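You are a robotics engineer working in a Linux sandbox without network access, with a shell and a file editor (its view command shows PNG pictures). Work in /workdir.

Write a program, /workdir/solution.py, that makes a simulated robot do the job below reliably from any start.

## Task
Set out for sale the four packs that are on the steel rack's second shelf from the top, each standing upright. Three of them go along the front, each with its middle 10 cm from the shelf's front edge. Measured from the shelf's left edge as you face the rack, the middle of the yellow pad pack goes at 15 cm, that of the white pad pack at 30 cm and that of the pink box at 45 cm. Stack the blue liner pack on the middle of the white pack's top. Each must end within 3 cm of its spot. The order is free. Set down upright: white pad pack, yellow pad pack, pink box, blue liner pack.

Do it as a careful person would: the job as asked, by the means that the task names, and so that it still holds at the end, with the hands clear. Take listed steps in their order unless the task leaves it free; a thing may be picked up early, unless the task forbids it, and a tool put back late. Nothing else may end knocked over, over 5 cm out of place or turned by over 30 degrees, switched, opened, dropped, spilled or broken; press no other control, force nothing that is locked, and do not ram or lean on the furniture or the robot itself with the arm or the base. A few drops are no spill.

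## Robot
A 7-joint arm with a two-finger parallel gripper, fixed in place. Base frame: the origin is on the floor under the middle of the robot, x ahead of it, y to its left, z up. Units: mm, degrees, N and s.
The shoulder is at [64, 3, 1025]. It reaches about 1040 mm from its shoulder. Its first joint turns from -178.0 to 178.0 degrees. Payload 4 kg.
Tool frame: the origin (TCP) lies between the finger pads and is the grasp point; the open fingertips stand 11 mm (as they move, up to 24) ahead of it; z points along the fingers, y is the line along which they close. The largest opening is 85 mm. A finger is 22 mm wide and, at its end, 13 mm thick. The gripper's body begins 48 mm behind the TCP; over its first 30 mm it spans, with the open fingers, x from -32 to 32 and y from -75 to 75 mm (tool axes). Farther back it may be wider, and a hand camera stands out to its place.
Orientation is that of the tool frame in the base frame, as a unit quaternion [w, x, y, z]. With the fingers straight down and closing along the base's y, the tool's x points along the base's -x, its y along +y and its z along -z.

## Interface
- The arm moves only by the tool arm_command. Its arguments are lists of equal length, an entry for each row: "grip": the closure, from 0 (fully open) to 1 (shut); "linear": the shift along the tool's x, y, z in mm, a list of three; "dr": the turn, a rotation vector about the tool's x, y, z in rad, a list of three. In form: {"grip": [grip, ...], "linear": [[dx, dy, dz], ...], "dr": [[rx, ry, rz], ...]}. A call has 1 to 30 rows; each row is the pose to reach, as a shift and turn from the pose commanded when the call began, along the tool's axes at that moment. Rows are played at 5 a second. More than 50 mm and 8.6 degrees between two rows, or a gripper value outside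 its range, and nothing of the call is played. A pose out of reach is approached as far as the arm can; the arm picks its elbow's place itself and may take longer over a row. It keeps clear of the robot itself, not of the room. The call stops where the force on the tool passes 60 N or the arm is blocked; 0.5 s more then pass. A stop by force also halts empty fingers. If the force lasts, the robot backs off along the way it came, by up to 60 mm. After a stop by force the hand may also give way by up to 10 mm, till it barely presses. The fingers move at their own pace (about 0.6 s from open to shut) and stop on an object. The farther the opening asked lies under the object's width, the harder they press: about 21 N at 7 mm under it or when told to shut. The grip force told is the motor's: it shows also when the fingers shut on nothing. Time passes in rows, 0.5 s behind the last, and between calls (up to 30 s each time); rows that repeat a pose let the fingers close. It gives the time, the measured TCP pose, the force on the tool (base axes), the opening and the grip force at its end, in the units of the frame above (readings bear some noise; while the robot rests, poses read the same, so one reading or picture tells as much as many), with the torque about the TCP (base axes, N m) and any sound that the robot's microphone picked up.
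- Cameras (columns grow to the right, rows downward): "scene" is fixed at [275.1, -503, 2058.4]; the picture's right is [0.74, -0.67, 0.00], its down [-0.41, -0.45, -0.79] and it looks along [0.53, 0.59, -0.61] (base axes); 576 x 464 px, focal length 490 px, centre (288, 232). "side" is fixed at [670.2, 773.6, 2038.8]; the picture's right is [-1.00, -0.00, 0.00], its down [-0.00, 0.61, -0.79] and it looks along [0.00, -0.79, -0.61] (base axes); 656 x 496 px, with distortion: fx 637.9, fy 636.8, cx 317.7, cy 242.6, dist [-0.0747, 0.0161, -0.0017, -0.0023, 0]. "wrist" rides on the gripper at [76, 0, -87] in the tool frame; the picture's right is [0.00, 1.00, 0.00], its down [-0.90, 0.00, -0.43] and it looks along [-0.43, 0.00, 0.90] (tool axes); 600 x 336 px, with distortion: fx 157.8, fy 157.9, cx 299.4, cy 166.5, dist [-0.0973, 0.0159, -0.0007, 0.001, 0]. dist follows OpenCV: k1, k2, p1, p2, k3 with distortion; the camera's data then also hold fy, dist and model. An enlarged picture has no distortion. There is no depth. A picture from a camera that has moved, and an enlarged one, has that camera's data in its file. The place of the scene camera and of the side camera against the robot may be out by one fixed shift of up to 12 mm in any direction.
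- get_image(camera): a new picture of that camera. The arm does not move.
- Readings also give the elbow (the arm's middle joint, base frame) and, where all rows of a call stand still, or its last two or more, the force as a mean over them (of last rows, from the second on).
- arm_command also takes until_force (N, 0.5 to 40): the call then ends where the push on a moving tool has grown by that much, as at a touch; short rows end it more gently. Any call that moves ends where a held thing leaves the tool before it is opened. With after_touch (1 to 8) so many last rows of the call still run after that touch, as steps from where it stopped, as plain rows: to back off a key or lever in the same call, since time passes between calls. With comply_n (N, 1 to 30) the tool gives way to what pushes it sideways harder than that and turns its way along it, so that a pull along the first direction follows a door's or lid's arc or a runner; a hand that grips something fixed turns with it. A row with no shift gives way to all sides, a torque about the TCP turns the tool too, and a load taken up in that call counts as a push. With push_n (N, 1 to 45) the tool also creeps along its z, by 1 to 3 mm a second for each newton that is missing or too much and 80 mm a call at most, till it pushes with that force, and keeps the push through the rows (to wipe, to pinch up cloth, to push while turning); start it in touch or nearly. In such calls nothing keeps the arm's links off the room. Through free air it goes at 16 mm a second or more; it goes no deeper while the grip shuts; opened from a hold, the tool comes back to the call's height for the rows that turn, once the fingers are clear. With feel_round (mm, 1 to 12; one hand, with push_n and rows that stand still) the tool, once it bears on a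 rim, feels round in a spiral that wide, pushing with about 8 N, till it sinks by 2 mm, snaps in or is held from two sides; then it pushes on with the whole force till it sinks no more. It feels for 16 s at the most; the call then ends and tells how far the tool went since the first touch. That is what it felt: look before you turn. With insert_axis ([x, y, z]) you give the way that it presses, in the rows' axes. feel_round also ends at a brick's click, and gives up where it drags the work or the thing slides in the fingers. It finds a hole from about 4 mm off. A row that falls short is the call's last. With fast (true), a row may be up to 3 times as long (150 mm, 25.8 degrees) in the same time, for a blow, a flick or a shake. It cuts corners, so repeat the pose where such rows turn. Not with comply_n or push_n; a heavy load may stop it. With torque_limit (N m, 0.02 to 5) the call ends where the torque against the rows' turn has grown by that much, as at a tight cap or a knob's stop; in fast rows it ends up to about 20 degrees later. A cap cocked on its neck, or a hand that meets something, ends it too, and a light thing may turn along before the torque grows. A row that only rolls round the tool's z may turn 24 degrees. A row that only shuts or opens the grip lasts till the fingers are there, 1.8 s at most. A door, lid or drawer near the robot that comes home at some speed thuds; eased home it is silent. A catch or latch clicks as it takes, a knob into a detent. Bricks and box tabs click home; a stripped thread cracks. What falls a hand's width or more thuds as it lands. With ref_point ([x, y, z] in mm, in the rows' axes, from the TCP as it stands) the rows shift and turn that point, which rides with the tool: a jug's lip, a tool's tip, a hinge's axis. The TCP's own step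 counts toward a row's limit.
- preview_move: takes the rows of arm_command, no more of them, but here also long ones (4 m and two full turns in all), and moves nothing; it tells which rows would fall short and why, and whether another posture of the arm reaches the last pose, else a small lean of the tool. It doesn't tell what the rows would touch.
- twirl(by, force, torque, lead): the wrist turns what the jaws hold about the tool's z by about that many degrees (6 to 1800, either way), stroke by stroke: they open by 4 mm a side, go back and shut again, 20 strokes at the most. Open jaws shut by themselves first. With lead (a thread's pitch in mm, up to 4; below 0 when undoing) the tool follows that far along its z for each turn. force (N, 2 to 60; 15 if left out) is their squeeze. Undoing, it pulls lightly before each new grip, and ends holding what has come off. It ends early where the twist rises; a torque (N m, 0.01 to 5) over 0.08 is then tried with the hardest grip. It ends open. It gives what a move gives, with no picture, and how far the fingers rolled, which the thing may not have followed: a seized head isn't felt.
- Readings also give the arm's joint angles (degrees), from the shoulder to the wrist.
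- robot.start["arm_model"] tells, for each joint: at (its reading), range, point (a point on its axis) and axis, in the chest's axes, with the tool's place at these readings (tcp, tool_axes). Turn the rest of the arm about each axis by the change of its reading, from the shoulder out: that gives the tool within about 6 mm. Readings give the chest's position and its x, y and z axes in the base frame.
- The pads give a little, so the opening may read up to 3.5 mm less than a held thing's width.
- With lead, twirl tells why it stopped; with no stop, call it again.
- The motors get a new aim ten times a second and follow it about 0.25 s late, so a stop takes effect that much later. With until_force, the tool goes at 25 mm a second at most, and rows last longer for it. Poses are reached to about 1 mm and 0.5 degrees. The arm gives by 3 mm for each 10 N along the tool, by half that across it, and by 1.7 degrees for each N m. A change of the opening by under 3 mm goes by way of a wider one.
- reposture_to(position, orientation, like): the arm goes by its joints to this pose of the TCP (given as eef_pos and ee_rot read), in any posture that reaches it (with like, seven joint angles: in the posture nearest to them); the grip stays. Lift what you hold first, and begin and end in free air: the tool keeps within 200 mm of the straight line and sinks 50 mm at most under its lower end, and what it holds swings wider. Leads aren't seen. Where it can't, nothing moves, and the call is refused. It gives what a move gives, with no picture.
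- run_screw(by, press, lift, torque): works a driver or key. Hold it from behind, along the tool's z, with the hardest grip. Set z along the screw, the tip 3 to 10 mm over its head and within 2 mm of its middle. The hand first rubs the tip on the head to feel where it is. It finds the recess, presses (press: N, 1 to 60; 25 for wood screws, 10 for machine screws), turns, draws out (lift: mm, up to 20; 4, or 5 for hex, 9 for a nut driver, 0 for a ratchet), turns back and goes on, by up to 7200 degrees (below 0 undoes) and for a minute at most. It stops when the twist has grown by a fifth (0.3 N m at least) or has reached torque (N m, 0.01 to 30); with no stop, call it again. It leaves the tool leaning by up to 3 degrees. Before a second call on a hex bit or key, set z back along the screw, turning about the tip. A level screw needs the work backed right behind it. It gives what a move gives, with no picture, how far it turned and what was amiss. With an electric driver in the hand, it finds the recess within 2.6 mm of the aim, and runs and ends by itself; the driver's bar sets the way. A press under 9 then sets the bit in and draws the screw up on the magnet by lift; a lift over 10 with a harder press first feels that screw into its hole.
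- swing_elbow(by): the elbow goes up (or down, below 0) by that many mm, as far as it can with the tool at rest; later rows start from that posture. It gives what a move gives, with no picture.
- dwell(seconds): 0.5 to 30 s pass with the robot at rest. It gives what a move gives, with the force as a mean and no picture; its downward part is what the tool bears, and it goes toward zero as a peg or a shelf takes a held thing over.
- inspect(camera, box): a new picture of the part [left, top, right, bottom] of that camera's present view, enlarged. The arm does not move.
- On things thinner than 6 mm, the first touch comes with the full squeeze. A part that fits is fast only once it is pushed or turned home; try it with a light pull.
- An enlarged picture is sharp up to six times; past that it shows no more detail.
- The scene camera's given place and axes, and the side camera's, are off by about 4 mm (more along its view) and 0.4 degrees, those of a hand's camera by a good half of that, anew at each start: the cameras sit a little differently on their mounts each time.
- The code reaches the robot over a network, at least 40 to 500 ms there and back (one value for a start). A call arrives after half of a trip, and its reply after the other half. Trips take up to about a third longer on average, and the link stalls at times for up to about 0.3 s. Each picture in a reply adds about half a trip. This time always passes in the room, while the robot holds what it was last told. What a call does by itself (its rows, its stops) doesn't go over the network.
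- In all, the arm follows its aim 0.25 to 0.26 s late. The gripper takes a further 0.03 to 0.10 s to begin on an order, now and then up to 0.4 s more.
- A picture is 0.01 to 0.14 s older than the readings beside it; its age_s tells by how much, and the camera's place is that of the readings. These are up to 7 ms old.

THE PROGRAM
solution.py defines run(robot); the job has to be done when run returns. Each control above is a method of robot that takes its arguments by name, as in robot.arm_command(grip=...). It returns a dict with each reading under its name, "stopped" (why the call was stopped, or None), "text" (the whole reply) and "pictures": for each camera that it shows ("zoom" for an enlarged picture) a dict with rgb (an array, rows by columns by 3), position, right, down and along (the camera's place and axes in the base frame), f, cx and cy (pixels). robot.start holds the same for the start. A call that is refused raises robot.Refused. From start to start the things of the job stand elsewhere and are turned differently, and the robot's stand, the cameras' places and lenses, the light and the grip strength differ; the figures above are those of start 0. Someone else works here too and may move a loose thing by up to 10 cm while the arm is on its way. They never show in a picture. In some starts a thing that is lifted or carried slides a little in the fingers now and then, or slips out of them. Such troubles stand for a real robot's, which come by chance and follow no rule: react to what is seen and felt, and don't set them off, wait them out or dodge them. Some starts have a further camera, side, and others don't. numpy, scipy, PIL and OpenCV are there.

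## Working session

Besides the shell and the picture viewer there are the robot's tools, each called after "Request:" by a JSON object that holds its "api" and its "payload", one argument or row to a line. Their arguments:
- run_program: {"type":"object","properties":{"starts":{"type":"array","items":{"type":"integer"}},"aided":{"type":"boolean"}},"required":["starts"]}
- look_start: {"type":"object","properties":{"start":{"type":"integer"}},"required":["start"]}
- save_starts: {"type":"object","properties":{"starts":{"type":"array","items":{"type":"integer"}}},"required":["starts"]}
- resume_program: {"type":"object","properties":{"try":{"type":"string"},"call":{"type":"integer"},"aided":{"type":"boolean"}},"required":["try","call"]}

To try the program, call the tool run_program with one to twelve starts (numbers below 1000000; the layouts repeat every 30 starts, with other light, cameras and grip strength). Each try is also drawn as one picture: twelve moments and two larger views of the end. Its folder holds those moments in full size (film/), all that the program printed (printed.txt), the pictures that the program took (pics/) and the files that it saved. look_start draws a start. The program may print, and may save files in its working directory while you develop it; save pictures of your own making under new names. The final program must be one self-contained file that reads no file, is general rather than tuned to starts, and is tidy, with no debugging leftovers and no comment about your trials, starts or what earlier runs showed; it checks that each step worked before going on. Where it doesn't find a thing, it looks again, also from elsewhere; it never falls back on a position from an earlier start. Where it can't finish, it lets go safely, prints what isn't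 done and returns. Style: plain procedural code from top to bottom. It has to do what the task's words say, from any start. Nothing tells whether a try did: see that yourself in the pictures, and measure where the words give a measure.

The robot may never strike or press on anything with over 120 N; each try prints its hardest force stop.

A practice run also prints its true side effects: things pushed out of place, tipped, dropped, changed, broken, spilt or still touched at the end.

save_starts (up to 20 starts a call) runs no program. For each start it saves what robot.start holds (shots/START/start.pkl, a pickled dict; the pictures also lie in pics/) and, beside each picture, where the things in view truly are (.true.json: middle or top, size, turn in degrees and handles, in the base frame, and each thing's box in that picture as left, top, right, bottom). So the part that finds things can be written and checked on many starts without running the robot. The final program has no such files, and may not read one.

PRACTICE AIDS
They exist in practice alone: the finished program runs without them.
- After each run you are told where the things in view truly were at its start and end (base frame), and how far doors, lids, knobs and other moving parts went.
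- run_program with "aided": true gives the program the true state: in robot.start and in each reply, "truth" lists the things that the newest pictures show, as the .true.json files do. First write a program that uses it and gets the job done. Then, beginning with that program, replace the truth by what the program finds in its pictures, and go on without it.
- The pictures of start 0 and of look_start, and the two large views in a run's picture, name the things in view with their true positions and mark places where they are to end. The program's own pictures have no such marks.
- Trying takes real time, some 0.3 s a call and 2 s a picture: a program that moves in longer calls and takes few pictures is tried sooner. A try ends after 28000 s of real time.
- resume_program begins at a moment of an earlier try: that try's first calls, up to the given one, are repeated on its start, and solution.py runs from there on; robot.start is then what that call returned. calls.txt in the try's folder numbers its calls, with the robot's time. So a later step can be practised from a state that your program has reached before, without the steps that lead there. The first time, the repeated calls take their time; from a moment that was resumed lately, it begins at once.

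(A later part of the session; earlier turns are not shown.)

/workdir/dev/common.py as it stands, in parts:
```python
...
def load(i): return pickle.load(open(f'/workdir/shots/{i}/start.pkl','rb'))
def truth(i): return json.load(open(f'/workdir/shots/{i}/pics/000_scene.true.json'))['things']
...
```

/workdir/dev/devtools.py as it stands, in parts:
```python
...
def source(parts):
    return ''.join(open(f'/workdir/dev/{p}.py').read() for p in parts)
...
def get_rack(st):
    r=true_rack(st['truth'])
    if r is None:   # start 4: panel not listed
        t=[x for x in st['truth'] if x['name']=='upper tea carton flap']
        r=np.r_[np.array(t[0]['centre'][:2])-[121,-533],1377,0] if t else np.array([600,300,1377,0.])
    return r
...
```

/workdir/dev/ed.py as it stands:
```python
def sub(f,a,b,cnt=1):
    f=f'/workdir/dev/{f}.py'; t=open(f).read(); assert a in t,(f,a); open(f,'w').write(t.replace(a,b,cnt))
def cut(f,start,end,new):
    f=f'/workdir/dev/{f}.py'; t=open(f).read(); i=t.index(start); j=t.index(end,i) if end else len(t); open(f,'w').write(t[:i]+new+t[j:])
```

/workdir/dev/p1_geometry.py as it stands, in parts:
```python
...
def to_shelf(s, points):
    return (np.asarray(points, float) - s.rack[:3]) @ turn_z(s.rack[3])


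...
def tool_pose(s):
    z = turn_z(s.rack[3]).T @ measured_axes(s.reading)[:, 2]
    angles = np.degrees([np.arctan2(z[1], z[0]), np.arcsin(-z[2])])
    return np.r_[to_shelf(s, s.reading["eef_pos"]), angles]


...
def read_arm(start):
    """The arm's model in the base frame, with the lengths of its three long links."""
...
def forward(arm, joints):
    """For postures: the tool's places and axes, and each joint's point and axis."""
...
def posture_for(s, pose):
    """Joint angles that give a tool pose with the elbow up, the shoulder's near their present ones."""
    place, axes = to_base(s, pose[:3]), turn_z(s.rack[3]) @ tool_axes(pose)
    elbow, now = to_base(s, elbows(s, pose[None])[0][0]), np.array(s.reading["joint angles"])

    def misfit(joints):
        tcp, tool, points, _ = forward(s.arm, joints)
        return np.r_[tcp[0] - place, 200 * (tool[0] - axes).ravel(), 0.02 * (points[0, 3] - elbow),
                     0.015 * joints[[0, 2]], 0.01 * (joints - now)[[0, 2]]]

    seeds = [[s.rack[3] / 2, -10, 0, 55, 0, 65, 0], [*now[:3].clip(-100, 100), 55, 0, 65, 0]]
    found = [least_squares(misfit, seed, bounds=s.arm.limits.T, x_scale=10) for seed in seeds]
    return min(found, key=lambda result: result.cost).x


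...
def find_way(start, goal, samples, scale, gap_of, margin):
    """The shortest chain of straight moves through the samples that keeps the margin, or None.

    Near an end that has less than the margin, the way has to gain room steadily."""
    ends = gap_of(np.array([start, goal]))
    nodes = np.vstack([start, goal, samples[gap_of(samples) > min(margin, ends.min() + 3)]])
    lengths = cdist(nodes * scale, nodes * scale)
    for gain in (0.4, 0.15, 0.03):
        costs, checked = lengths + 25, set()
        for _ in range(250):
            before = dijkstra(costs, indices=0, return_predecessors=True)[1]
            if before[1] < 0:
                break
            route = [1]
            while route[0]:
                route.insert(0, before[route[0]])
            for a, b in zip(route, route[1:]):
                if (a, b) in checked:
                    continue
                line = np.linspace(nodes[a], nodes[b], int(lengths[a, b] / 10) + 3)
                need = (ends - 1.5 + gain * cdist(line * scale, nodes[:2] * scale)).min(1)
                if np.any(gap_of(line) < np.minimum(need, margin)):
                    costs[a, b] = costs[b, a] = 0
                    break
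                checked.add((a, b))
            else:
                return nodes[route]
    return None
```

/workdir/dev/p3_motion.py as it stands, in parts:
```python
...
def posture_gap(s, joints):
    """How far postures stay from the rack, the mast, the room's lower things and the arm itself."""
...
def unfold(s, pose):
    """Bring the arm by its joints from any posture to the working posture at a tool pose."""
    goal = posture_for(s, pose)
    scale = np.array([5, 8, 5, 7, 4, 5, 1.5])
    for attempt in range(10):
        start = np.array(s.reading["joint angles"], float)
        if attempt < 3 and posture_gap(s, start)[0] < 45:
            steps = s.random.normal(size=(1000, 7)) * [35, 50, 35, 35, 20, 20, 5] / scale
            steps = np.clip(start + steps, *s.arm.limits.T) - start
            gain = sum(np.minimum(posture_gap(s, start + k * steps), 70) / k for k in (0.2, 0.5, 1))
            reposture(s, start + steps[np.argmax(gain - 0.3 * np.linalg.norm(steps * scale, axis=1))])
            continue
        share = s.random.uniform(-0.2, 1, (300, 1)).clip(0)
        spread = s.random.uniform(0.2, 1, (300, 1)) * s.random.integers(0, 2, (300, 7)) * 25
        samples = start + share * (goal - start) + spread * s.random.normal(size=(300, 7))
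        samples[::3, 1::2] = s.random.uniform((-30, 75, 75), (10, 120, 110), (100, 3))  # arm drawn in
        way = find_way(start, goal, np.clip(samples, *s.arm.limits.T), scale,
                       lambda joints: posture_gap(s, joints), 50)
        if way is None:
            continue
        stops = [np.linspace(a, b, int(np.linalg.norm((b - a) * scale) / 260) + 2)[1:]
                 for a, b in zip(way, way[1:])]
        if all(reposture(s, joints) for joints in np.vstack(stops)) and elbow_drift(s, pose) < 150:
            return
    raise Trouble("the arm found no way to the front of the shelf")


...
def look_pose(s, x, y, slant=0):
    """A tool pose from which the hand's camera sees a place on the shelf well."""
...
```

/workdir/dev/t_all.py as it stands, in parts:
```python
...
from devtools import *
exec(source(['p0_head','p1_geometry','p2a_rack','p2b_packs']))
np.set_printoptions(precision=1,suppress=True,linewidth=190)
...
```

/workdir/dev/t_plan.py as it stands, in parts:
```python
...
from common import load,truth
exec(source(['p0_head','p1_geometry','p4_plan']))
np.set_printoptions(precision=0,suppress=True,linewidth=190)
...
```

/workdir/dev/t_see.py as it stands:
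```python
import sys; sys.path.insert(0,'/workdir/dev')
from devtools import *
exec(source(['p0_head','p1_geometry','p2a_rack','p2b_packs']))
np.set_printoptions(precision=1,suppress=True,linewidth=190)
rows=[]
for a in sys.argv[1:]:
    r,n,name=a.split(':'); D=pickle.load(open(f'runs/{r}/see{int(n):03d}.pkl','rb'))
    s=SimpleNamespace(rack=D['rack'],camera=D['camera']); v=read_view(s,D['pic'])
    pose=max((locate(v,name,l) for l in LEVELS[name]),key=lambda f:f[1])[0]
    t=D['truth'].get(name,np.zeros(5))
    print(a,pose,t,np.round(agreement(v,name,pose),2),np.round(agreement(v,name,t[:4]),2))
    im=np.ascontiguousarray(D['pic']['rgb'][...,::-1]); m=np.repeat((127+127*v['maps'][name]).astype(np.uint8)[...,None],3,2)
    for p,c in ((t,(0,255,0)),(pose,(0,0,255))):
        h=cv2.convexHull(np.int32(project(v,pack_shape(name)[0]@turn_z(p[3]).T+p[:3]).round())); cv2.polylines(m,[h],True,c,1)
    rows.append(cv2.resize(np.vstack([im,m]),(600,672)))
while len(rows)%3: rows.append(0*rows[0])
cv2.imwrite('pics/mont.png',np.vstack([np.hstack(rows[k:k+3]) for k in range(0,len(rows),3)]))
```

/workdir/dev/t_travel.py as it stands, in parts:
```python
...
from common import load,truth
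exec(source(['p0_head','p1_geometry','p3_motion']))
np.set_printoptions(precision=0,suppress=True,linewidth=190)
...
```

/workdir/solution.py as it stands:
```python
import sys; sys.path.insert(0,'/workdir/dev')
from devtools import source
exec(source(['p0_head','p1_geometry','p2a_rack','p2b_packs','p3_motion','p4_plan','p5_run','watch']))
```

```bash
cd /workdir/dev; cat > t_unfold.py <<'E'
from devtools import *
import common
exec(source(['p0_head','p1_geometry','p2a_rack','p3_motion']))
np.set_printoptions(precision=0,suppress=True,linewidth=170)
class Fake:
    class Refused(Exception): pass
    def reposture_to(self,position,orientation,like):
        self.n.append(np.array(like)); return {'eef_pos':position,'ee_rot':orientation,'joint angles':like,'stopped':None,'elbow':forward(s.arm,np.array(like))[2][0,3]}
seeds=[int(a) for a in sys.argv[2:]] or [0]
for i in ([int(a) for a in sys.argv[1].split(',')] if sys.argv[1]!='all' else range(20)):
  for seed in seeds:
    st=common.load(i); rack=get_rack(dict(truth=common.truth(i)))
    r=Fake(); r.n=[]
    s=SimpleNamespace(robot=r,arm=read_arm(st),rack=rack+np.random.default_rng(seed).normal(size=4)*[8,8,0,.5]*(seed>0),reading=st,random=np.random.default_rng(seed))
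    s.packs={}; pose=look_pose(s,20,-450); t0=time.time(); g=posture_for(s,pose)
    print(i,to_shelf(s,s.arm.shoulder)[:2],round(rack[3]),pose,posture_gap(s,np.array([st['joint angles'],g])),np.array(st['joint angles']),g,end=' ')
    try: unfold(s,pose)
    except Trouble as e: print('FAIL',end=' ')
    print(len(r.n),posture_gap(s,np.array(r.n)).min().round() if r.n else '',round(time.time()-t0,1),flush=True)
E
python t_unfold.py all
```

```text
0 [-540. -400.] 0 [-150. -450.  175.    0.   22.] [ 84. 122.] [129. -49.  54.  93.  42. 114. 114.] [ 24. -16.  20.  56.   7.  71.   1.] 3 122.0 0.2
1 [-540. -400.] 0 [-150. -450.  175.    0.   22.] [ 85. 113.] [  4.  -0.  -0.  91.   0.  89. 175.] [ 18. -15.  18.  56.   2.  71.   4.] 2 84.0 0.2
2 [-308.    8.] 45 [-140. -392.  175.  -20.   22.] [ 15. 141.] [128. -49.  54.  93.  42. 115. 115.] [ 88. -26.  85.  27.  -9.  95.  31.] 5 54.0 0.4
3 [-540. -300.] 0 [-150. -450.  175.    0.   22.] [ 85. 142.] [  -7.    0.   -3.   91.   -0.   89. -175.] [ 34. -16.  47.  51.  -7.  74.  17.] 3 96.0 0.3
4 [-540. -300.] 0 [-150. -450.  175.    0.   22.] [ 85. 140.] [-118.  -27.  -72.   90.  -26.   98. -136.] [ 29. -14.  47.  51. -12.  74.  20.] 5 61.0 1.2
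5 [-340. -350.] 0 [-150. -450.  175.    0.   22.] [  0. 124.] [ 21.  -0.  -5.  92.   0.  89. 154.] [ 13. -32.  18.  54.   1.  89.  10.] 4 72.0 0.3
6 [-540. -400.] 0 [-150. -450.  175.    0.   22.] [ 84. 122.] [128. -49.  54.  93.  42. 114. 114.] [ 24. -16.  20.  56.   7.  71.   1.] 3 122.0 0.2
7 [-340. -300.] 0 [-150. -450.  175.    0.   22.] [ -7. 128.] [117. -17.  74.  93.  16.  91. 137.] [ 15. -31.  29.  51.  -4.  91.  18.] 5 75.0 0.7
8 [-458. -458.] -45 [-147. -420.  175.  -10.   22.] [85. 79.] [ 85. -11.  76.  93.  11.  90. 171.] [ 29. -16.   1.  56.  71. 102. -41.] 3 79.0 0.3
9 [-408. -307.] -45 [-101. -380.  175.  -30.   22.] [84. 80.] [-20.  25. -56.  70.  21.  95. 149.] [  9. -16.   1.  56.  70. 102. -41.] 4 78.0 0.4
10 [-340. -200.] 0 [-150. -450.  175.    0.   22.] [-20. 140.] [ 94. -35.  66.  93.  32. 101. 155.] [ 29. -28.  57.  39. -13.  97.  30.] 4 62.0 0.3
11 [-540. -400.] 0 [-150. -450.  175.    0.   22.] [ 85. 113.] [  8.  -0.   3.  92.   0.  89. 175.] [ 18. -15.  18.  56.   2.  71.   3.] 2 83.0 0.2
12 [-540. -400.] 0 [-150. -450.  175.    0.   22.] [ 85. 102.] [-111.  -26.  -73.   90.  -25.   98. -144.] [ 10. -15.  15.  56.  -3.  71.   7.] 5 60.0 0.8
13 [-440. -500.] 0 [-110. -559.  175.   40.   22.] [ 51. 122.] [ 36.  17.  -6.  71.   2.  92. 138.] [ 65. -21.  76.  40. -33.  99.  38.] 3 63.0 0.2
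14 [-390. -450.] 0 [-127. -535.  175.   30.   22.] [ -1. 143.] [ 45.  17.   7.  71.  -2.  92. 141.] [ 37. -23.  57.  46. -32.  99.  36.] 4 54.0 0.3
15 [-390. -450.] 0 [-127. -535.  175.   30.   22.] [ 19. 143.] [109. -25.  72.  93.  24.  95. 143.] [ 37. -23.  57.  45. -32.  99.  36.] 5 70.0 0.6
16 [-440. -200.] 0 [-150. -450.  175.    0.   22.] [ 52. 142.] [ -32.   18.   15.   70.   -5.   93. -134.] [ 40. -23.  63.  42. -10.  87.  28.] 4 59.0 0.2
17 [-540. -200.] 0 [-150. -450.  175.    0.   22.] [ 50. 135.] [  -1.   17.   16.   71.   -5.   92. -164.] [-76.   8. -12.  37. -56.  90.  39.] 3 81.0 0.6
18 [-340. -200.] 0 [-150. -450.  175.    0.   22.] [ -8. 140.] [ 44.  40.   8.  33.  -5. 107. 141.] [ 29. -28.  57.  39. -12.  97.  30.] FAIL 1 100.0 27.7
19 [-540. -400.] 0 [-150. -450.  175.    0.   22.] [ 85. 113.] [  5.  -0.  -0.  91.   0.  89. 175.] [ 17. -15.  18.  56.   2.  71.   3.] 2 84.0 0.2
```

```bash
cd /workdir/dev; cat > /tmp/a.py <<'E'
import sys; sys.path.insert(0,'/workdir/dev')
from devtools import *
import common
exec(source(['p0_head','p1_geometry','p2a_rack','p3_motion']))
np.set_printoptions(precision=0,suppress=True,linewidth=170)
for i in range(20):
    st=common.load(i); rack=get_rack(dict(truth=common.truth(i)))
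    s=SimpleNamespace(arm=read_arm(st),rack=rack,reading=st,packs={})
    print(i,tool_pose(s),to_shelf(s,st['elbow']),np.array(st['eef_pos']),s.arm.shoulder)
st=common.load(18)
print(st['arm_model']['range'])
import cv2
ims=[cv2.resize(st['pictures'][k]['rgb'][...,::-1],(576,464)) for k in st['pictures']]
cv2.imwrite('/workdir/pics/tmp.png',np.hstack(ims))
E
python /tmp/a.py
```

```text
0 [-227. -379. -248.    0.   90.] [-338. -644.  -73.] [ 373.   21. 1129.] [  60.    0. 1025.]
1 [-228. -373. -248.    0.   90.] [-543. -406.   67.] [ 372.   27. 1129.] [  60.    0. 1025.]
2 [ -77. -203. -248.    0.   90.] [-342. -309.  -72.] [ 373.   15. 1129.] [  60.    0. 1025.]
3 [-227. -322. -248.   90.   90.] [-540. -303.   71.] [ 373.  -22. 1129.] [  60.    0. 1025.]
4 [-228. -332. -248.    0.   90.] [-455. -120.   20.] [ 372.  -32. 1129.] [  60.    0. 1025.]
5 [ -60. -214. -248.    0.   90.] [-340. -355.   70.] [ 340.  136. 1129.] [  60.    0. 1025.]
6 [-228. -380. -248.    0.   90.] [-337. -644.  -75.] [ 372.   20. 1129.] [  60.    0. 1025.]
7 [ -53. -180. -248.    0.   90.] [-279. -403.   54.] [ 347.  120. 1129.] [  60.   -0. 1025.]
8 [-224. -249. -248.    0.   90.] [-401. -507.   60.] [ 373.  -18. 1129.] [  60.   -0. 1025.]
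9 [-178.   66. -248.    0.   90.] [-249. -240.   28.] [ 486.  101. 1129.] [  60.    0. 1025.]
10 [ -40. -298. -248.    0.   90.] [-316. -432.   -4.] [ 360.  -98. 1129.] [  60.   -0. 1025.]
11 [-228. -374. -248.  -90.   90.] [-540. -405.   68.] [ 372.   26. 1129.] [  60.   -0. 1025.]
12 [-227. -398. -248.    0.   90.] [-480. -220.   22.] [ 373.    2. 1129.] [  60.    0. 1025.]
13 [-111. -215. -248.    0.   90.] [-340. -430.   50.] [ 389.  285. 1130.] [  60.    0. 1025.]
14 [ -60. -166. -248.    0.   90.] [-301. -368.   51.] [ 390.  284. 1129.] [  60.    0. 1025.]
15 [ -79. -413. -248.    0.   90.] [-323. -609.   32.] [ 371.   37. 1129.] [  60.    0. 1025.]
16 [-111. -496. -248.    0.   90.] [-334. -273.   50.] [ 389. -296. 1129.] [  60.    0. 1025.]
17 [-109. -291. -248.    0.   90.] [-413. -211.   50.] [ 491.  -91. 1129.] [  60.   -0. 1025.]
18 [  89.  177. -248.    0.   90.] [-136.  -19.  -31.] [ 489.  377. 1129.] [  60.    0. 1025.]
19 [-228. -373. -248.    0.   90.] [-542. -404.   68.] [ 372.   27. 1129.] [  60.   -0. 1025.]
[[-175.0, 175.0], [-126.0, 126.0], [-175.0, 175.0], [2.0, 145.0], [-175.0, 175.0], [-117.0, 117.0], [-175.0, 175.0]]
```

View /workdir/pics/tmp.png

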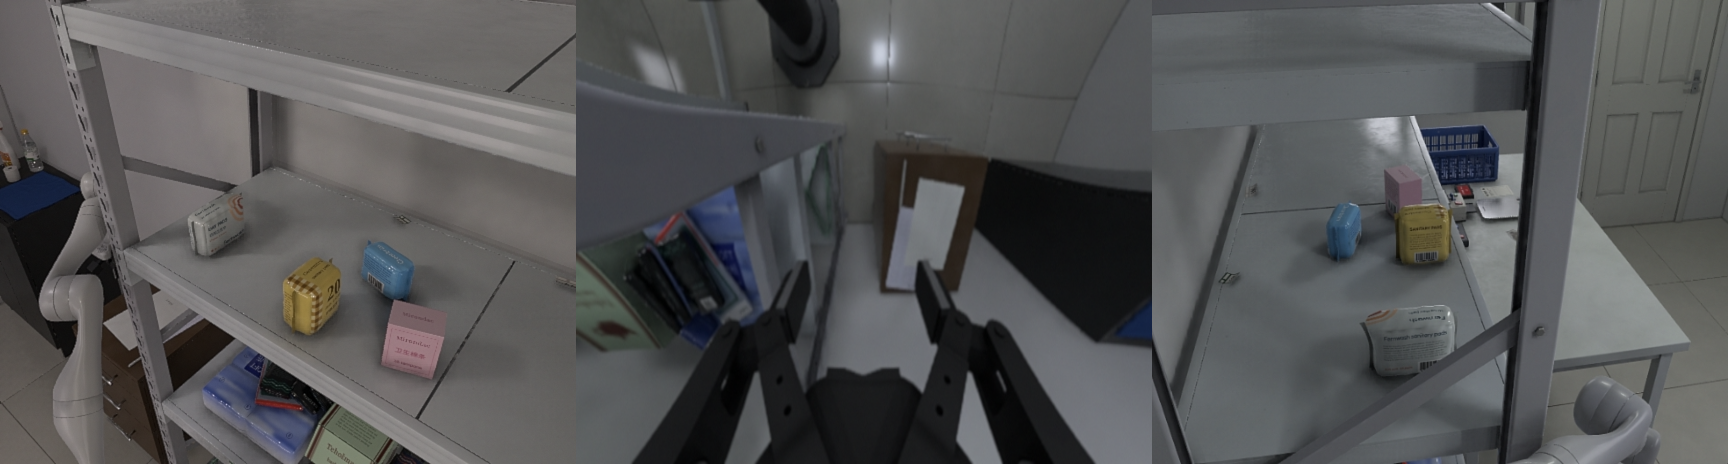

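```bash
cd /workdir/dev; cat > /tmp/a.py <<'E'
import sys; sys.path.insert(0,'/workdir/dev')
from devtools import *
import common
exec(source(['p0_head','p1_geometry','p2a_rack','p3_motion']))
np.set_printoptions(precision=0,suppress=True,linewidth=170)
class Fake:
    class Refused(Exception): pass
    def reposture_to(self,position,orientation,like):
        print('rep',np.array(like),to_shelf(s,position)); return {'eef_pos':position,'ee_rot':orientation,'joint angles':like,'stopped':None,'elbow':forward(s.arm,np.array(like))[2][0,3]}
st=common.load(18); rack=get_rack(dict(truth=common.truth(18)))
s=SimpleNamespace(robot=Fake(),arm=read_arm(st),rack=rack,reading=st,random=np.random.default_rng(0),packs={})
_fw=find_way
def find_way(start,goal,samples,scale,gap_of,margin):
    print(gap_of(np.array([start,goal])),(gap_of(samples)>50).sum(),gap_of(np.linspace(start,goal,12)))
    raise SystemExit
unfold(s,look_pose(s,20,-450))
E
python /tmp/a.py; cat ../runs/007_start18/calls.txt | head; grep -n "def unfold" -A32 ../runs/007_start18/solution.py | head -60
```

```text
rep [ 66.  39.   4.  31.  -2. 113. 138.] [-111.  294. -232.]
[100. 140.] 130 [100. 127.  88.  30. -32. -41.  -4.  33.  54.  83. 127. 140.]
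1 2.3 s reposture_to
2 18.3 s reposture_to
3 20.9 s reposture_to
4 23.4 s reposture_to
5 25.7 s reposture_to
6 27.1 s arm_command
7 27.5 s inspect
8 28.1 s inspect
9 30.9 s arm_command
10 31.2 s inspect
```

```bash
cd /workdir/dev; cat > /tmp/e.py <<'E'
import sys; sys.path.insert(0,'/workdir/dev')
from ed import *
sub('p1_geometry','''                    costs[a, b] = costs[b, a] = 0
''','''                    costs[a, b] = costs[b, a] = 0
                    costs[:, [a, b]] += 30 * (costs[:, [a, b]] > 0)  # try other samples next
''')
sub('p3_motion','s.random.integers(0, 2, (300, 7)) * 25','s.random.integers(0, 2, (300, 7)) * (25 + 3 * attempt)')
E
python /tmp/e.py; python t_unfold.py all 1 2 3 | awk '{print $1,$(NF-3),$(NF-2),$(NF-1),$NF}' | paste - - - 
```

```text
0 -2.] 3 117.0 0.2	0 -1.] 3 120.0 0.2	0 4.] 3 131.0 0.2
1 1.] 2 83.0 0.1	1 2.] 2 80.0 0.1	1 7.] 2 91.0 0.2
2 32.] 4 57.0 0.3	2 31.] 4 62.0 0.3	2 28.] 5 58.0 0.3
3 16.] 2 84.0 0.2	3 16.] 3 96.0 0.2	3 19.] 3 98.0 0.3
4 18.] 5 60.0 0.7	4 18.] 5 53.0 0.7	4 20.] 6 64.0 1.2
5 7.] 3 53.0 0.2	5 8.] 4 62.0 0.2	5 13.] 4 65.0 0.3
6 -1.] 3 117.0 0.2	6 -1.] 3 120.0 0.1	6 4.] 3 131.0 0.2
7 15.] 5 57.0 0.3	7 16.] 5 70.0 0.5	7 20.] 5 64.0 0.4
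8 -30.] 3 67.0 0.2	8 -42.] 3 75.0 0.3	8 -38.] 3 80.0 0.2
9 -42.] 4 58.0 0.3	9 -42.] 3 76.0 0.3	9 -42.] 3 75.0 0.3
10 29.] 4 32.0 0.3	10 29.] 4 48.0 0.4	10 -42.] 4 58.0 0.4
11 1.] 2 83.0 0.1	11 2.] 2 80.0 0.1	11 6.] 2 91.0 0.2
12 4.] 5 58.0 0.4	12 4.] 4 55.0 0.5	12 10.] 5 60.0 0.6
13 38.] 4 66.0 0.2	13 38.] 4 76.0 0.3	13 35.] 3 59.0 0.2
14 38.] 4 61.0 0.3	14 9.] 4 64.0 0.3	14 -5.] 4 76.0 0.3
15 39.] 4 79.0 0.4	15 8.] 5 74.0 0.3	15 -5.] 4 69.0 0.2
16 27.] 3 97.0 0.3	16 27.] 4 91.0 0.3	16 28.] 4 51.0 0.3
17 40.] 3 85.0 0.5	17 40.] 4 96.0 0.4	17 37.] 3 53.0 0.5
18 29.] 5 60.0 0.7	18 29.] 5 58.0 0.5	18 -41.] 6 58.0 1.2
19 1.] 2 83.0 0.1	19 2.] 2 80.0 0.1	19 6.] 2 91.0 0.2
```

```bash
cd /workdir; cat runs/012_start14/events.txt | cut -c1-200 | head -70; python dev/t_all.py white '01[012]*' '009*' '008*'
```

```text
 see#5 t=18 None at [ -60. -353.  174.   41.   22.] doubt ['blue', 'pink', 'white', 'yellow'] y[-1.  2. -3.] p[-34.  32.  66.] b[ 0.  2. -1.]
 see#6 t=25 None at [-110. -733.  172.    0.   22.] doubt ['blue', 'pink', 'white', 'yellow'] y[-3.  0. 16.] p[ 0.  4. -1.] b[5. 8. 1.]
 see#7 t=29 yellow at [ -84. -441.  175.    0.   22.] doubt ['blue', 'pink', 'white'] y[-2.  3. -2.] p[-2.  3. -2.] b[-2.  3. -2.]
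 see#8 t=32 pink at [-105. -602.  175.    0.   22.] doubt ['blue', 'pink', 'white'] y[-2.  3. -2.]k p[-2.  4. -1.] b[-0.  5.  2.]
 see#9 t=35 blue at [  79. -501.  174.    0.   22.] doubt ['pink', 'white'] y[-2.  3. -2.]k p[-2.  4. -1.]k b[-2.  3.  0.]
 see#10 t=39 None at [ -70. -324.  175.   40.   22.] doubt ['pink', 'white'] w[-43. -16. -23.] y[-2.  3. -2.]k p[-40.  47.  51.] b[-2.  3.  0.]k
 see#11 t=43 pink at [-133. -617.  175.   20.   22.] doubt ['pink', 'white'] w[-43. -16. -23.]k y[-2.  3. -2.]k p[-1.  4. -1.] b[-2.  3.  0.]k
 see#12 t=46 None at [-110. -688.  174.    0.   22.] doubt ['pink', 'white'] w[-43. -16. -23.]k y[-2.  3. -2.]k p[0. 6. 3.] b[-2.  3.  0.]k
 see#13 t=49 None at [-109. -733.  174.    0.   22.] doubt ['pink', 'white'] w[-43. -16. -23.]k y[-2.  3. -2.]k p[-0.  4. -1.] b[-2.  3.  0.]k
 see#14 t=54 white at [ -14. -196.  174.   50.   22.] doubt ['pink', 'white'] w[-36.   5. -60.] y[-2.  3. -2.]k p[-0.  4. -1.]k b[-2.  3.  0.]k
 see#15 t=59 pink at [ -91. -658.  173.   20.   22.] doubt ['pink', 'white'] w[-36.   5. -60.]k y[-2.  3. -2.]k p[-0.  4. -1.]k b[-2.  3.  0.]k
 see#16 t=65 white at [ -29. -154.  176.   40.   22.] doubt ['pink', 'white'] w[-7. -2.  6.] y[-2.  3. -2.]k p[-0.  4. -1.]k b[-2.  3.  0.]k
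 see#17 t=69 pink at [ -92. -541.  175.  -20.   22.] doubt ['white'] w[-7. -2.  6.]k y[-2.  3. -2.]k p[-3.  4. -0.] b[-2.  3.  0.]k
 see#18 t=72 None at [-109. -648.  172.    0.   22.] doubt ['white'] w[-7. -2.  6.]k y[-2.  3. -2.]k p[-3.  4. -0.]k b[-2.  3.  0.]k
 see#19 t=78 white at [   0. -160.  176.   40.   22.] doubt [] w[-7. -2.  4.] y[-2.  3. -2.]k p[-3.  4. -0.]k b[-2.  3.  0.]k
PLAN w:p[190. -54.  20.](184) w:c[ 290. -300.    0.](94) y(77) w(72) b(84) p(88)
 see#20 t=91 white at [   0. -161.  176.   40.   22.] doubt [] w[-9. -1.  3.] y[-2.  3. -2.]k p[-3.  4. -0.]k b[-2.  3.  0.]k
 see#21 t=94 None at [ -1. -75.  64.  20.  30.] doubt [] w[-9. -1.  3.]k y[-2.  3. -2.]k p[-3.  4. -0.]k b[-2.  3.  0.]k
PUSH white [160. -51.   0.   3.] -> [188. -54.   0.  19.] cost 183 from [ 67. -60.  40.  20.  30.] to [ 99. -85.  40.  20.  30.]
   grip 0 -> 0.1 21.3 F [-0.1, 0.5, 1.2] None 
   move {'until_force': 6} at [ 97. -84.  40.  20.  30.] w 0.1 21.2 F [-0.9, -1.0, -0.4] q [ 43.  10.  -8.  54.  30.  62. -31.] elb [ 28. -29.   2.] None 
   move {} at [ 62. -94.  48.  20.  30.] w 0.1 20.6 F [0.5, -0.1, -0.1] q [ 45.   6.  -8.  58.  32.  64. -32.] elb [ 18. -14.  -4.] None 
   move {} at [  10. -141.  177.   30.   22.] w 0.1 20.6 F [0.1, -0.2, 0.7] q [ 39.   0.  -7.  44.  16.  69. -12.] elb [ 8. -4. -3.] None 
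   grip 85 -> 85.1 0.0 F [-0.3, -1.1, -0.2] None 
 see#22 t=108 white at [  10. -141.  176.   30.   22.] doubt [] [white now [182. -53.  -1.  11.  -1.]] w[-1.  0.  4.] y[-2.  3. -2.]k p[-3.  4. -0.]k b[-2.  3.  0.]k
 see#23 t=110 white at [   2. -138.  176.   30.   22.] doubt [] w[-3.  1.  3.] y[-2.  3. -2.]k p[-3.  4. -0.]k b[-2.  3.  0.]k
PLAN y:c[ 290. -180.    0.](76) p(74) p:c[  90. -660.    0.](71)
 see#24 t=128 yellow at [ -84. -436.  175.    0.   22.] doubt [] w[-3.  1.  3.]k y[-2.  3. -2.] p[-3.  4. -0.]k b[-2.  3.  0.]k
 see#25 t=131 yellow at [  22. -435.   90.   -1.   22.] doubt [] w[-3.  1.  3.]k y[-1.  3. -1.] p[-3.  4. -0.]k b[-2.  3.  0.]k
CARRY yellow [ 117. -437.    0.   -1.] -> [ 290. -180.    0.    0.] cost 77 pick [  93. -436.   65.   -1.   22.]
   move {'until_force': 6} at [  92. -437.   64.   -1.   22.] w 85.1 0.2 F [-0.3, -0.1, 0.0] q [ 30. -14.  17.  80.  21.  47. -17.] elb [  6. -22.  -1.] None 
   grip 51 -> 53.9 6.6 F [0.1, -2.0, 0.6] None 
   move {} at [ 265. -178.   79.    0.   22.] w 53.1 5.5 F [0.1, -0.2, -1.3] q [ 38.  27.   6.  30.  32.  64. -31.] elb [  9. -17.   1.] None 
   move {'until_force': 5} at [ 264. -179.   68.    0.   22.] w 53.1 5.8 F [0.1, -0.2, -1.0] q [ 39.  25.   7.  35.  33.  61. -34.] elb [ 10. -16.  -0.] None 
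   move {'until_force': 3} at [ 263. -178.   63.    0.   22.] w 53.5 6.2 F [-1.7, -0.7, 1.0] q [ 39.  24.   7.  38.  33.  60. -35.] elb [ 11. -17.  -0.] stopped in row 9: the force on the tool changed
   grip 85 -> 85.0 0.0 F [0.0, -0.4, 0.2] None 
 see#26 t=153 yellow at [ 194. -177.   91.    0.   22.] doubt [] w[-3.  1.  3.]k [yellow now [ 289. -180.   -1.    3.   -1.]] y[-1.  2. -2.] p[-3.  4. -0.]k b[-2.  3.  0.]k
   reposture [ 47. -30.  27.  51.  26.  85.   2.] -> [ 22. -24.  35.  53.  -5.  81.  18.] True [-105. -601.  174.    0.   22.] t 161.7
 see#27 t=162 pink at [-105. -601.  174.    0.   22.] doubt [] w[-3.  1.  3.]k y[-1.  2. -2.]k p[-2.  3. -1.] b[-2.  3.  0.]k
 see#28 t=170 pink at [  76. -522.   79.  -76.   15.] doubt [] w[-3.  1.  3.]k y[-1.  2. -2.]k p[-4.  4. -3.] b[-2.  3.  0.]k
CARRY pink [  94. -601.    0.  -78.] -> [ 100. -450.    0.    0.] cost 81 pick [  92. -590.   60.  -78.   15.]
   move {'until_force': 6} at [  93. -591.   61.  -78.   15.] w 85.0 0.0 F [-0.2, 0.6, -0.4] q [ 40.  22.  40.  52.  60.  91. -70.] elb [-9. 45. -5.] None 
   grip 50 -> 52.3 8.0 F [-0.5, 0.5, -0.5] None 
   move {} at [  90. -451.   76.   -0.   15.] w 52.3 7.1 F [0.4, -0.5, -0.9] q [ 72. -26.  34.  88.  61.  52. -42.] elb [  63. -134.  -24.] None 
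   move {'until_force': 5} at [  89. -451.   65.   -0.   15.] w 52.3 7.5 F [-1.2, -1.1, -1.2] q [ 71. -26.  33.  90.  62.  50. -44.] elb [  62. -132.  -23.] None 
   move {'until_force': 3} at [  90. -451.   62.   -1.   15.] w 52.0 6.8 F [-0.1, -0.3, 2.0] q [ 71. -26.  33.  91.  62.  50. -44.] elb [  60. -137.  -24.] stopped in row 8: the force on the tool chan
   grip 85 -> 85.4 0.1 F [-0.4, -0.5, 0.1] None 
 see#29 t=194 pink at [  17. -451.   79.   -0.   15.] doubt [] w[-3.  1.  3.]k y[-1.  2. -2.]k [pink now [ 104. -453.   -1.    4.   -1.]] p[-2.  2. -1.] b[-2.  3.  0.]k
   reposture [ 61. -25.   2.  59.  53.  92. -28.] -> [ 37. -25.   2.  59.  32.  85. -17.] True [-104. -450.  164.    0.   24.] t 199.7
   reposture [ 39. -25.   2.  59.  34.  86. -18.] -> [ 13. -24.   2.  59.  11.  78.  -6.] True [ -98. -451.  175.   -0.   22.] t 201.8
 see#30 t=202 pink at [ -98. -451.  175.   -0.   22.] doubt [] w[-3.  1.  3.]k y[-1.  2. -2.]k p[-1.  2. -2.] b[-2.  3.  0.]k
 see#31 t=205 pink at [  16. -455.   88.    2.   22.] doubt [] w[-3.  1.  3.]k y[-1.  2. -2.]k p[-2.  3. -1.] b[-2.  3.  0.]k
CARRY pink [ 102. -450.    0.    3.] -> [  90. -660.    0.    0.] cost 72 pick [  86. -451.   60.    3.   22.]
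   move {'until_force': 6} at [  86. -450.   61.    3.   22.] w 85.4 0.1 F [-0.7, -0.2, -0.5] q [ 19. -15.  15.  82.   4.  45.   0.] elb [1. 5. 1.] None 
   grip 50 -> 53.0 6.0 F [-1.1, -0.6, 1.0] None 
   move {} at [  75. -660.   77.    0.   22.] w 52.4 6.1 F [0.0, 0.7, 0.2] q [ 42. -14.  68.  70. -22.  56.  35.] elb [11. 29. 10.] None 
   move {'until_force': 5} at [  75. -659.   65.   -0.   22.] w 52.4 5.9 F [0.3, -0.5, -1.1] q [ 40. -15.  65.  73. -21.  54.  36.] elb [11. 28. 11.] None 
   move {'until_force': 3} at [  75. -659.   61.   -0.   22.] w 52.4 5.9 F [-0.7, -0.3, 0.8] q [ 40. -15.  65.  74. -21.  53.  36.] elb [10. 26.  6.] stopped in row 7: the force on the tool changed by
   grip 85 -> 85.3 0.0 F [0.0, -0.1, 0.4] None 
 see#32 t=225 pink at [   6. -659.   90.    0.   22.] doubt [] w[-3.  1.  3.]k y[-1.  2. -2.]k [pink now [  96. -662.   -1.    1.   -1.]] p[-3.  3. -1.] b[-2.  3.  0.]k
PLAN y:p[ 316. -178.    1.](166)
   reposture [ 43.  20. -36.  20.  75.  92. -33.] -> [ 56.  18.   4.  22.  46.  86. -31.] True [  88. -178.  175.    0.   22.] t 244.6
 see#33 t=245 yellow at [  88. -178.  175.    0.   22.] doubt [] w[-3.  1.  3.]k y[-1.  3. -2.] p[-3.  3. -1.]k b[-2.  3.  0.]k
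 see#34 t=248 None at [ 141. -178.   61.   -0.   30.] doubt [] w[-3.  1.  3.]k y[-1.  3. -2.]k p[-3.  3. -1.]k b[-2.  3.  0.]k
PUSH yellow [ 288. -177.    0.    1.] -> [ 316. -177.    0.    1.] cost 166 from [ 210. -178.   40.    0.   30.] to [ 238. -178.   40.    0.   30.]
   grip 0 -> 0.0 21.1 F [0.0, -0.2, -0.5] None 
   move {'until_force': 6} at [ 238. -178.   41.   -0.   30.] w 0.0 16.7 F [-0.4, 0.0, 0.5] q [ 37.  26.   0.  30.  32.  72. -32.] elb [ 16. -21.   0.] None 
   move {} at [ 204. -177.   49.   -0.   30.] w 0.0 21.1 F [0.3, -1.2, 0.2] q [ 40.  22.   1.  36.  34.  73. -34.] elb [ 20. -26.   2.] None 
   move {} at [ 117. -205.  176.   10.   22.] w 0.0 20.8 F [-1.1, -0.4, -0.5] q [ 38.  11.  -3.  31.  30.  75. -21.] elb [ 22. -30.   2.] None 
   grip 85 -> 85.4 0.1 F [-0.1, 1.1, 0.0] None 
010_start3:031:white [-56.5  25.2   2.  -56. ] 0.71 0.71
010_start3:043:white [-29.7   3.8   0.  -10.2] 0.87 0.63
010_start3:046:white [-32.   26.9   0.   79. ] 0.79 0.74
011_start19:011:white [-7.3 -1.4  0.  -4.6] 0.83 1.03
011_start19:013:white [-11.6   4.3   0.   -0.2] 0.95 1.01
011_start19:014:white [-0.3  5.6  1.   6.6] 0.99 1.02
012_start13:044:white [-27.9   0.    3.  -10.6] 0.84 0.6
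012_start13:048:white [-14.2   0.5   3.   -6.1] 0.91 0.62
012_start14:020:white [-8.6 -1.4  0.   3.2] 0.95 0.59
012_start5:035:white [-25.3  -0.6   1.    1.8] 0.95 0.55
012_start5:039:white [-23.8  -8.6   1.  -12.2] 0.93 0.71
012_start7:006:white [-2.6 -4.6  0.   6.1] 0.98 1.0
012_start7:010:white [-1.5 -4.2  0.   7.7] 0.98 1.02
('white', 'high') 105 mean [-3.4  1.1  1.2 94.8 93.5] sd [ 8.   3.9  9.9  4.  17.1] max [56.5 26.9 79. ] min [71.1 51.5]
('white', 'low') 127 mean [ 3.   0.9  1.2 91.2 99.5] sd [2.5 1.2 1.4 3.8 6. ] max [11.6  4.3  4.6] min [75.1 81.1]
```

```bash
cd /workdir; python dev/t_see.py 012_start14:8:pink 012_start14:11:pink 012_start14:5:pink 012_start14:14:white 012_start14:16:white 012_start14:21:white; python dev/t_all.py pink,yellow,blue '01[012]*'
```

```text
012_start14:8:pink [  96.2 -601.1    0.   -75.7] [  98. -605.    0.  -75.    0.] [0.7 0.8] [0.6 0.8]
012_start14:11:pink [  96.9 -601.3    0.   -76.3] [  98. -605.    0.  -75.    0.] [0.6 0.8] [0.5 0.8]
012_start14:5:pink [  64.3 -572.6    0.    -8.7] [  98. -605.    0.  -75.    0.] [0.9 0.5] [0.9 0.5]
012_start14:14:white [133.3 -44.7   0.  -59.9] [169. -50.   0.   0.   0.] [0.9 0.5] [0.9 0.5]
012_start14:16:white [162.3 -52.    0.    6.4] [169. -50.   0.   0.   0.] [0.9 0.6] [0.9 0.6]
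012_start14:21:white [164.8 -47.2   0.    6.3] [169. -50.   0.   0.   0.] [0.8 0.7] [0.8 0.7]
011_start6:021:blue [-8.4 17.1 24.   7.9] 0.66 0.94
011_start6:022:blue [-8.6 16.7 24.   7.3] 0.68 0.94
011_start6:023:blue [-8.2 16.6 24.   3.8] 0.68 0.94
011_start6:025:blue [-11.2  16.5  24.    1.2] 0.69 0.93
011_start6:026:blue [-2.3 15.5 24.  -1.1] 0.71 0.94
011_start6:027:blue [-3.4 20.  24.  -7.6] 0.7 0.95
011_start6:028:blue [-6.8 15.6 24.   3.7] 0.69 0.94
011_start6:029:blue [-7.5 16.8 24.   6. ] 0.68 0.94
011_start6:032:blue [-11.3  16.5  24.    6.9] 0.68 0.94
011_start6:033:blue [-2.8 16.5 24.  -2.9] 0.71 0.94
011_start6:034:blue [-2.5 16.6 24.  -3.3] 0.69 0.95
011_start6:035:blue [-7.3 16.  24.   4.4] 0.69 0.94
011_start6:036:blue [-8.7 16.4 24.   4.4] 0.68 0.95
011_start6:038:blue [-15.1  16.4  24.    9.5] 0.64 0.95
011_start6:039:blue [-3.1 16.7 24.  -4. ] 0.7 0.94
011_start6:040:blue [-2.1 18.3 24.  -4.7] 0.68 0.95
011_start6:041:blue [-8.4 15.8 24.   1.8] 0.69 0.94
011_start6:042:blue [-7.5 15.  24.   4.6] 0.68 0.94
011_start6:044:blue [-9.9 15.7 24.   4.5] 0.67 0.94
011_start6:045:blue [-3.2 16.1 24.  -1.1] 0.71 0.94
011_start6:046:blue [-3.5 20.8 24.  -7.5] 0.68 0.95
011_start6:047:blue [-6.7 15.5 24.   1.4] 0.69 0.93
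011_start6:048:blue [-8.3 16.2 24.   6.2] 0.68 0.94
011_start6:050:blue [-13.9  16.   24.    6.4] 0.67 0.94
011_start6:051:blue [-2.9 16.6 24.  -2.4] 0.7 0.95
011_start6:052:blue [-2.6 19.1 24.  -7.9] 0.7 0.95
011_start6:053:blue [-7.4 15.2 24.   3.1] 0.69 0.94
011_start6:054:blue [-8.2 16.9 24.   3.6] 0.68 0.94
011_start6:056:blue [-11.1  16.8  24.    6.5] 0.66 0.94
011_start6:057:blue [-2.4 16.  24.  -3.7] 0.71 0.94
011_start6:058:blue [-2.4 18.6 24.  -7.3] 0.68 0.95
011_start6:059:blue [-7.4 15.9 24.   4.1] 0.69 0.94
011_start6:060:blue [-9.6 16.5 24.   5.7] 0.67 0.94
011_start6:062:blue [-14.1  16.3  24.   10.1] 0.66 0.95
011_start6:063:blue [-2.8 16.4 24.  -2.1] 0.71 0.95
011_start6:064:blue [-3.  19.2 24.  -8.1] 0.69 0.94
011_start6:065:blue [-7.  15.7 24.   4.2] 0.68 0.94
011_start6:066:blue [-7.7 15.7 24.   4.2] 0.69 0.94
011_start6:068:blue [-17.2  18.3  24.    7.6] 0.66 0.95
011_start6:069:blue [-2.9 15.9 24.  -2.7] 0.7 0.94
011_start6:070:blue [-2.  19.2 24.  -4.6] 0.68 0.96
011_start6:071:blue [-7.4 15.7 24.   3.9] 0.68 0.94
011_start6:072:blue [-8.5 16.7 24.   5.9] 0.67 0.94
011_start6:074:blue [-14.   16.6  24.    8.1] 0.67 0.95
011_start6:075:blue [-2.9 17.3 24.  -4.3] 0.7 0.95
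011_start6:076:blue [-2.6 18.9 24.  -7.6] 0.69 0.95
011_start6:077:blue [-6.6 16.6 24.   6. ] 0.68 0.94
011_start6:078:blue [-7.6 15.4 24.   3.4] 0.69 0.94
011_start6:080:blue [-11.5  16.7  24.    7.5] 0.67 0.95
011_start6:081:blue [-2.5 16.7 24.  -4.9] 0.71 0.94
011_start6:082:blue [-2.8 17.9 24.  -6.9] 0.7 0.95
011_start6:083:blue [-8.2 16.1 24.   4.6] 0.68 0.94
011_start6:084:blue [-7.7 16.2 24.   8.1] 0.67 0.94
011_start6:086:blue [-9.9 15.9 24.   4.4] 0.67 0.94
011_start6:087:blue [-2.1 16.  24.  -2.4] 0.7 0.95
011_start6:088:blue [-3.6 19.5 24.  -8.3] 0.69 0.94
011_start6:089:blue [-7.1 15.6 24.   4.3] 0.68 0.94
011_start6:090:blue [-8.4 16.2 24.   4.4] 0.68 0.94
011_start6:092:blue [-15.2  17.3  24.    9.8] 0.64 0.95
011_start6:093:blue [-2.9 15.6 24.  -2.5] 0.71 0.94
011_start6:094:blue [-3.5 18.6 24.  -8.3] 0.69 0.94
011_start6:095:blue [-7.9 16.2 24.   3.9] 0.69 0.94
011_start6:096:blue [-7.2 15.8 24.   4.5] 0.68 0.94
011_start6:098:blue [-12.   17.2  24.    7. ] 0.68 0.94
011_start6:099:blue [-2.7 16.6 24.  -0.6] 0.7 0.95
011_start6:100:blue [-2.1 16.6 24.  -3.3] 0.68 0.96
011_start6:101:blue [-7.1 15.8 24.   2.9] 0.69 0.94
011_start6:102:blue [-8.  16.  24.   1.9] 0.69 0.94
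011_start6:104:blue [-15.1  16.9  24.    6. ] 0.67 0.94
011_start6:105:blue [-2.8 16.5 24.  -4. ] 0.7 0.95
011_start6:106:blue [-3.  17.3 24.  -5.1] 0.69 0.95
011_start6:107:blue [-7.6 16.5 24.   4.4] 0.69 0.94
011_start6:108:blue [-6.8 15.3 24.   3.9] 0.69 0.94
011_start6:110:blue [-16.5  17.4  24.    6.4] 0.66 0.94
011_start6:111:blue [-3.4 15.8 24.  -2.6] 0.71 0.94
011_start6:112:blue [-3.3 19.7 24.  -6.5] 0.67 0.95
011_start6:113:blue [-7.4 16.  24.   4.6] 0.68 0.94
011_start6:114:blue [-7.6 15.5 24.   5. ] 0.68 0.94
011_start6:117:blue [-10.   16.4  24.    3.4] 0.7 0.93
011_start6:118:blue [-2.2 16.5 24.  -3. ] 0.68 0.95
011_start6:119:blue [-8.6 15.7 24.   5.2] 0.7 0.94
011_start6:120:blue [-2.6 19.2 24.  -7.5] 0.68 0.95
011_start6:121:blue [-6.8 16.2 24.   3.9] 0.7 0.94
011_start6:122:blue [-7.9 15.8 24.   4.7] 0.68 0.94
011_start6:124:blue [-10.8  16.2  24.    4.6] 0.68 0.94
011_start6:125:blue [-2.6 15.5 24.  -2.2] 0.71 0.95
011_start6:126:blue [-2.8 17.3 24.  -7. ] 0.7 0.95
011_start6:127:blue [-7.6 16.  24.   4.9] 0.69 0.94
011_start6:128:blue [-8.3 16.8 24.   5.5] 0.68 0.94
011_start6:130:blue [-13.3  16.7  24.    7.3] 0.66 0.94
011_start6:131:blue [-3.5 16.5 24.  -0.7] 0.7 0.94
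011_start6:132:blue [-1.9 18.1 24.  -7.8] 0.69 0.95
011_start6:133:blue [-7.8 16.4 24.   4.4] 0.69 0.94
011_start6:134:blue [-8.1 16.2 24.   6.3] 0.68 0.94
011_start6:136:blue [-12.1  16.5  24.    6.5] 0.67 0.95
011_start6:137:blue [-2.3 16.6 24.  -1. ] 0.7 0.95
011_start6:138:blue [-2.1 20.4 24.  -7.4] 0.68 0.95
011_start6:139:blue [-7.2 15.7 24.   4.1] 0.69 0.94
011_start6:140:blue [-8.1 16.1 24.   5.4] 0.68 0.94
011_start6:142:blue [-15.2  16.7  24.    6.3] 0.67 0.95
011_start6:143:blue [-2.9 16.2 24.  -3.1] 0.71 0.94
011_start6:144:blue [-3.  18.7 24.  -6.4] 0.69 0.95
011_start6:145:blue [-7.3 16.5 24.   6.6] 0.68 0.94
011_start6:146:blue [-8.4 16.7 24.   6.3] 0.68 0.94
011_start6:148:blue [-14.4  16.9  24.    6.1] 0.68 0.94
011_start6:149:blue [-3.5 16.6 24.  -2.7] 0.71 0.94
011_start6:150:blue [-2.7 16.6 24.  -3.2] 0.68 0.95
011_start6:151:blue [-7.7 16.1 24.   4.5] 0.69 0.94
011_start6:152:blue [-6.6 16.1 24.   2.1] 0.69 0.93
011_start6:154:blue [-15.   17.6  24.    4.7] 0.67 0.93
011_start6:155:blue [-2.8 16.4 24.  -2.6] 0.71 0.94
011_start6:156:blue [-2.6 16.7 24.  -0.3] 0.69 0.96
011_start6:157:blue [-8.4 17.4 24.   4.6] 0.68 0.94
011_start6:158:blue [-8.  17.2 24.   6. ] 0.67 0.94
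011_start6:160:blue [-14.5  16.2  24.    7.5] 0.65 0.95
011_start6:161:blue [-2.8 16.8 24.  -3.1] 0.71 0.94
011_start6:162:blue [-3.5 18.6 24.  -7.5] 0.69 0.95
011_start6:163:blue [-7.6 15.6 24.   6.5] 0.68 0.94
011_start6:164:blue [-8.3 15.4 24.   3.1] 0.69 0.94
011_start6:166:blue [-17.2  16.7  24.    5.3] 0.69 0.92
011_start6:167:blue [-3.3 15.4 24.  -1.4] 0.7 0.95
011_start6:168:blue [-3.2 19.9 24.  -7.4] 0.68 0.95
011_start6:169:blue [-9.1 16.7 24.   4.3] 0.68 0.94
011_start6:170:blue [-8.4 16.4 24.   6.2] 0.68 0.94
011_start6:172:blue [-12.8  15.8  24.    5.1] 0.68 0.93
011_start6:173:blue [-2.3 16.6 24.  -3.2] 0.71 0.94
011_start6:174:blue [-2.  18.2 24.  -3.5] 0.68 0.96
012_start14:011:pink [-3.9 -0.1  0.  -1.3] 0.58 0.81
012_start14:015:pink [-4.8  1.2  0.   0.1] 0.5 0.8
('yellow', 'high') 30 mean [ -1.4   0.9  -1.1  96.5 102.7] sd [1.  1.4 0.8 0.8 0.6] max [3.5 3.1 2.7] min [ 95.1 101.6]
('pink', 'high') 45 mean [ -2.3   0.2  -0.3  96.5 100.8] sd [ 1.   1.5  0.9 10.2  6. ] max [4.8 3.  2.3] min [49.9 79.8]
('blue', 'high') 162 mean [-6.  13.2  1.3 74.2 95.9] sd [ 4.   6.8  4.6 10.9  3.8] max [17.2 20.8 10.1] min [64.2 83.2]
('yellow', 'low') 22 mean [ -1.    0.4  -1.2  97.5 100.8] sd [1.  1.5 0.6 0.8 0.5] max [2.6 3.1 2.5] min [95.8 99.8]
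('blue', 'low') 28 mean [ -2.8   0.8   0.3  90.2 101.2] sd [1.4 1.6 1.1 5.2 0.9] max [6.1 3.1 4.6] min [81.8 98.8]
('pink', 'low') 35 mean [ -2.    0.4  -0.2  99.1 101.5] sd [1.1 1.7 0.6 3.  2.1] max [4.7 3.  3.2] min [81.9 89.4]
```

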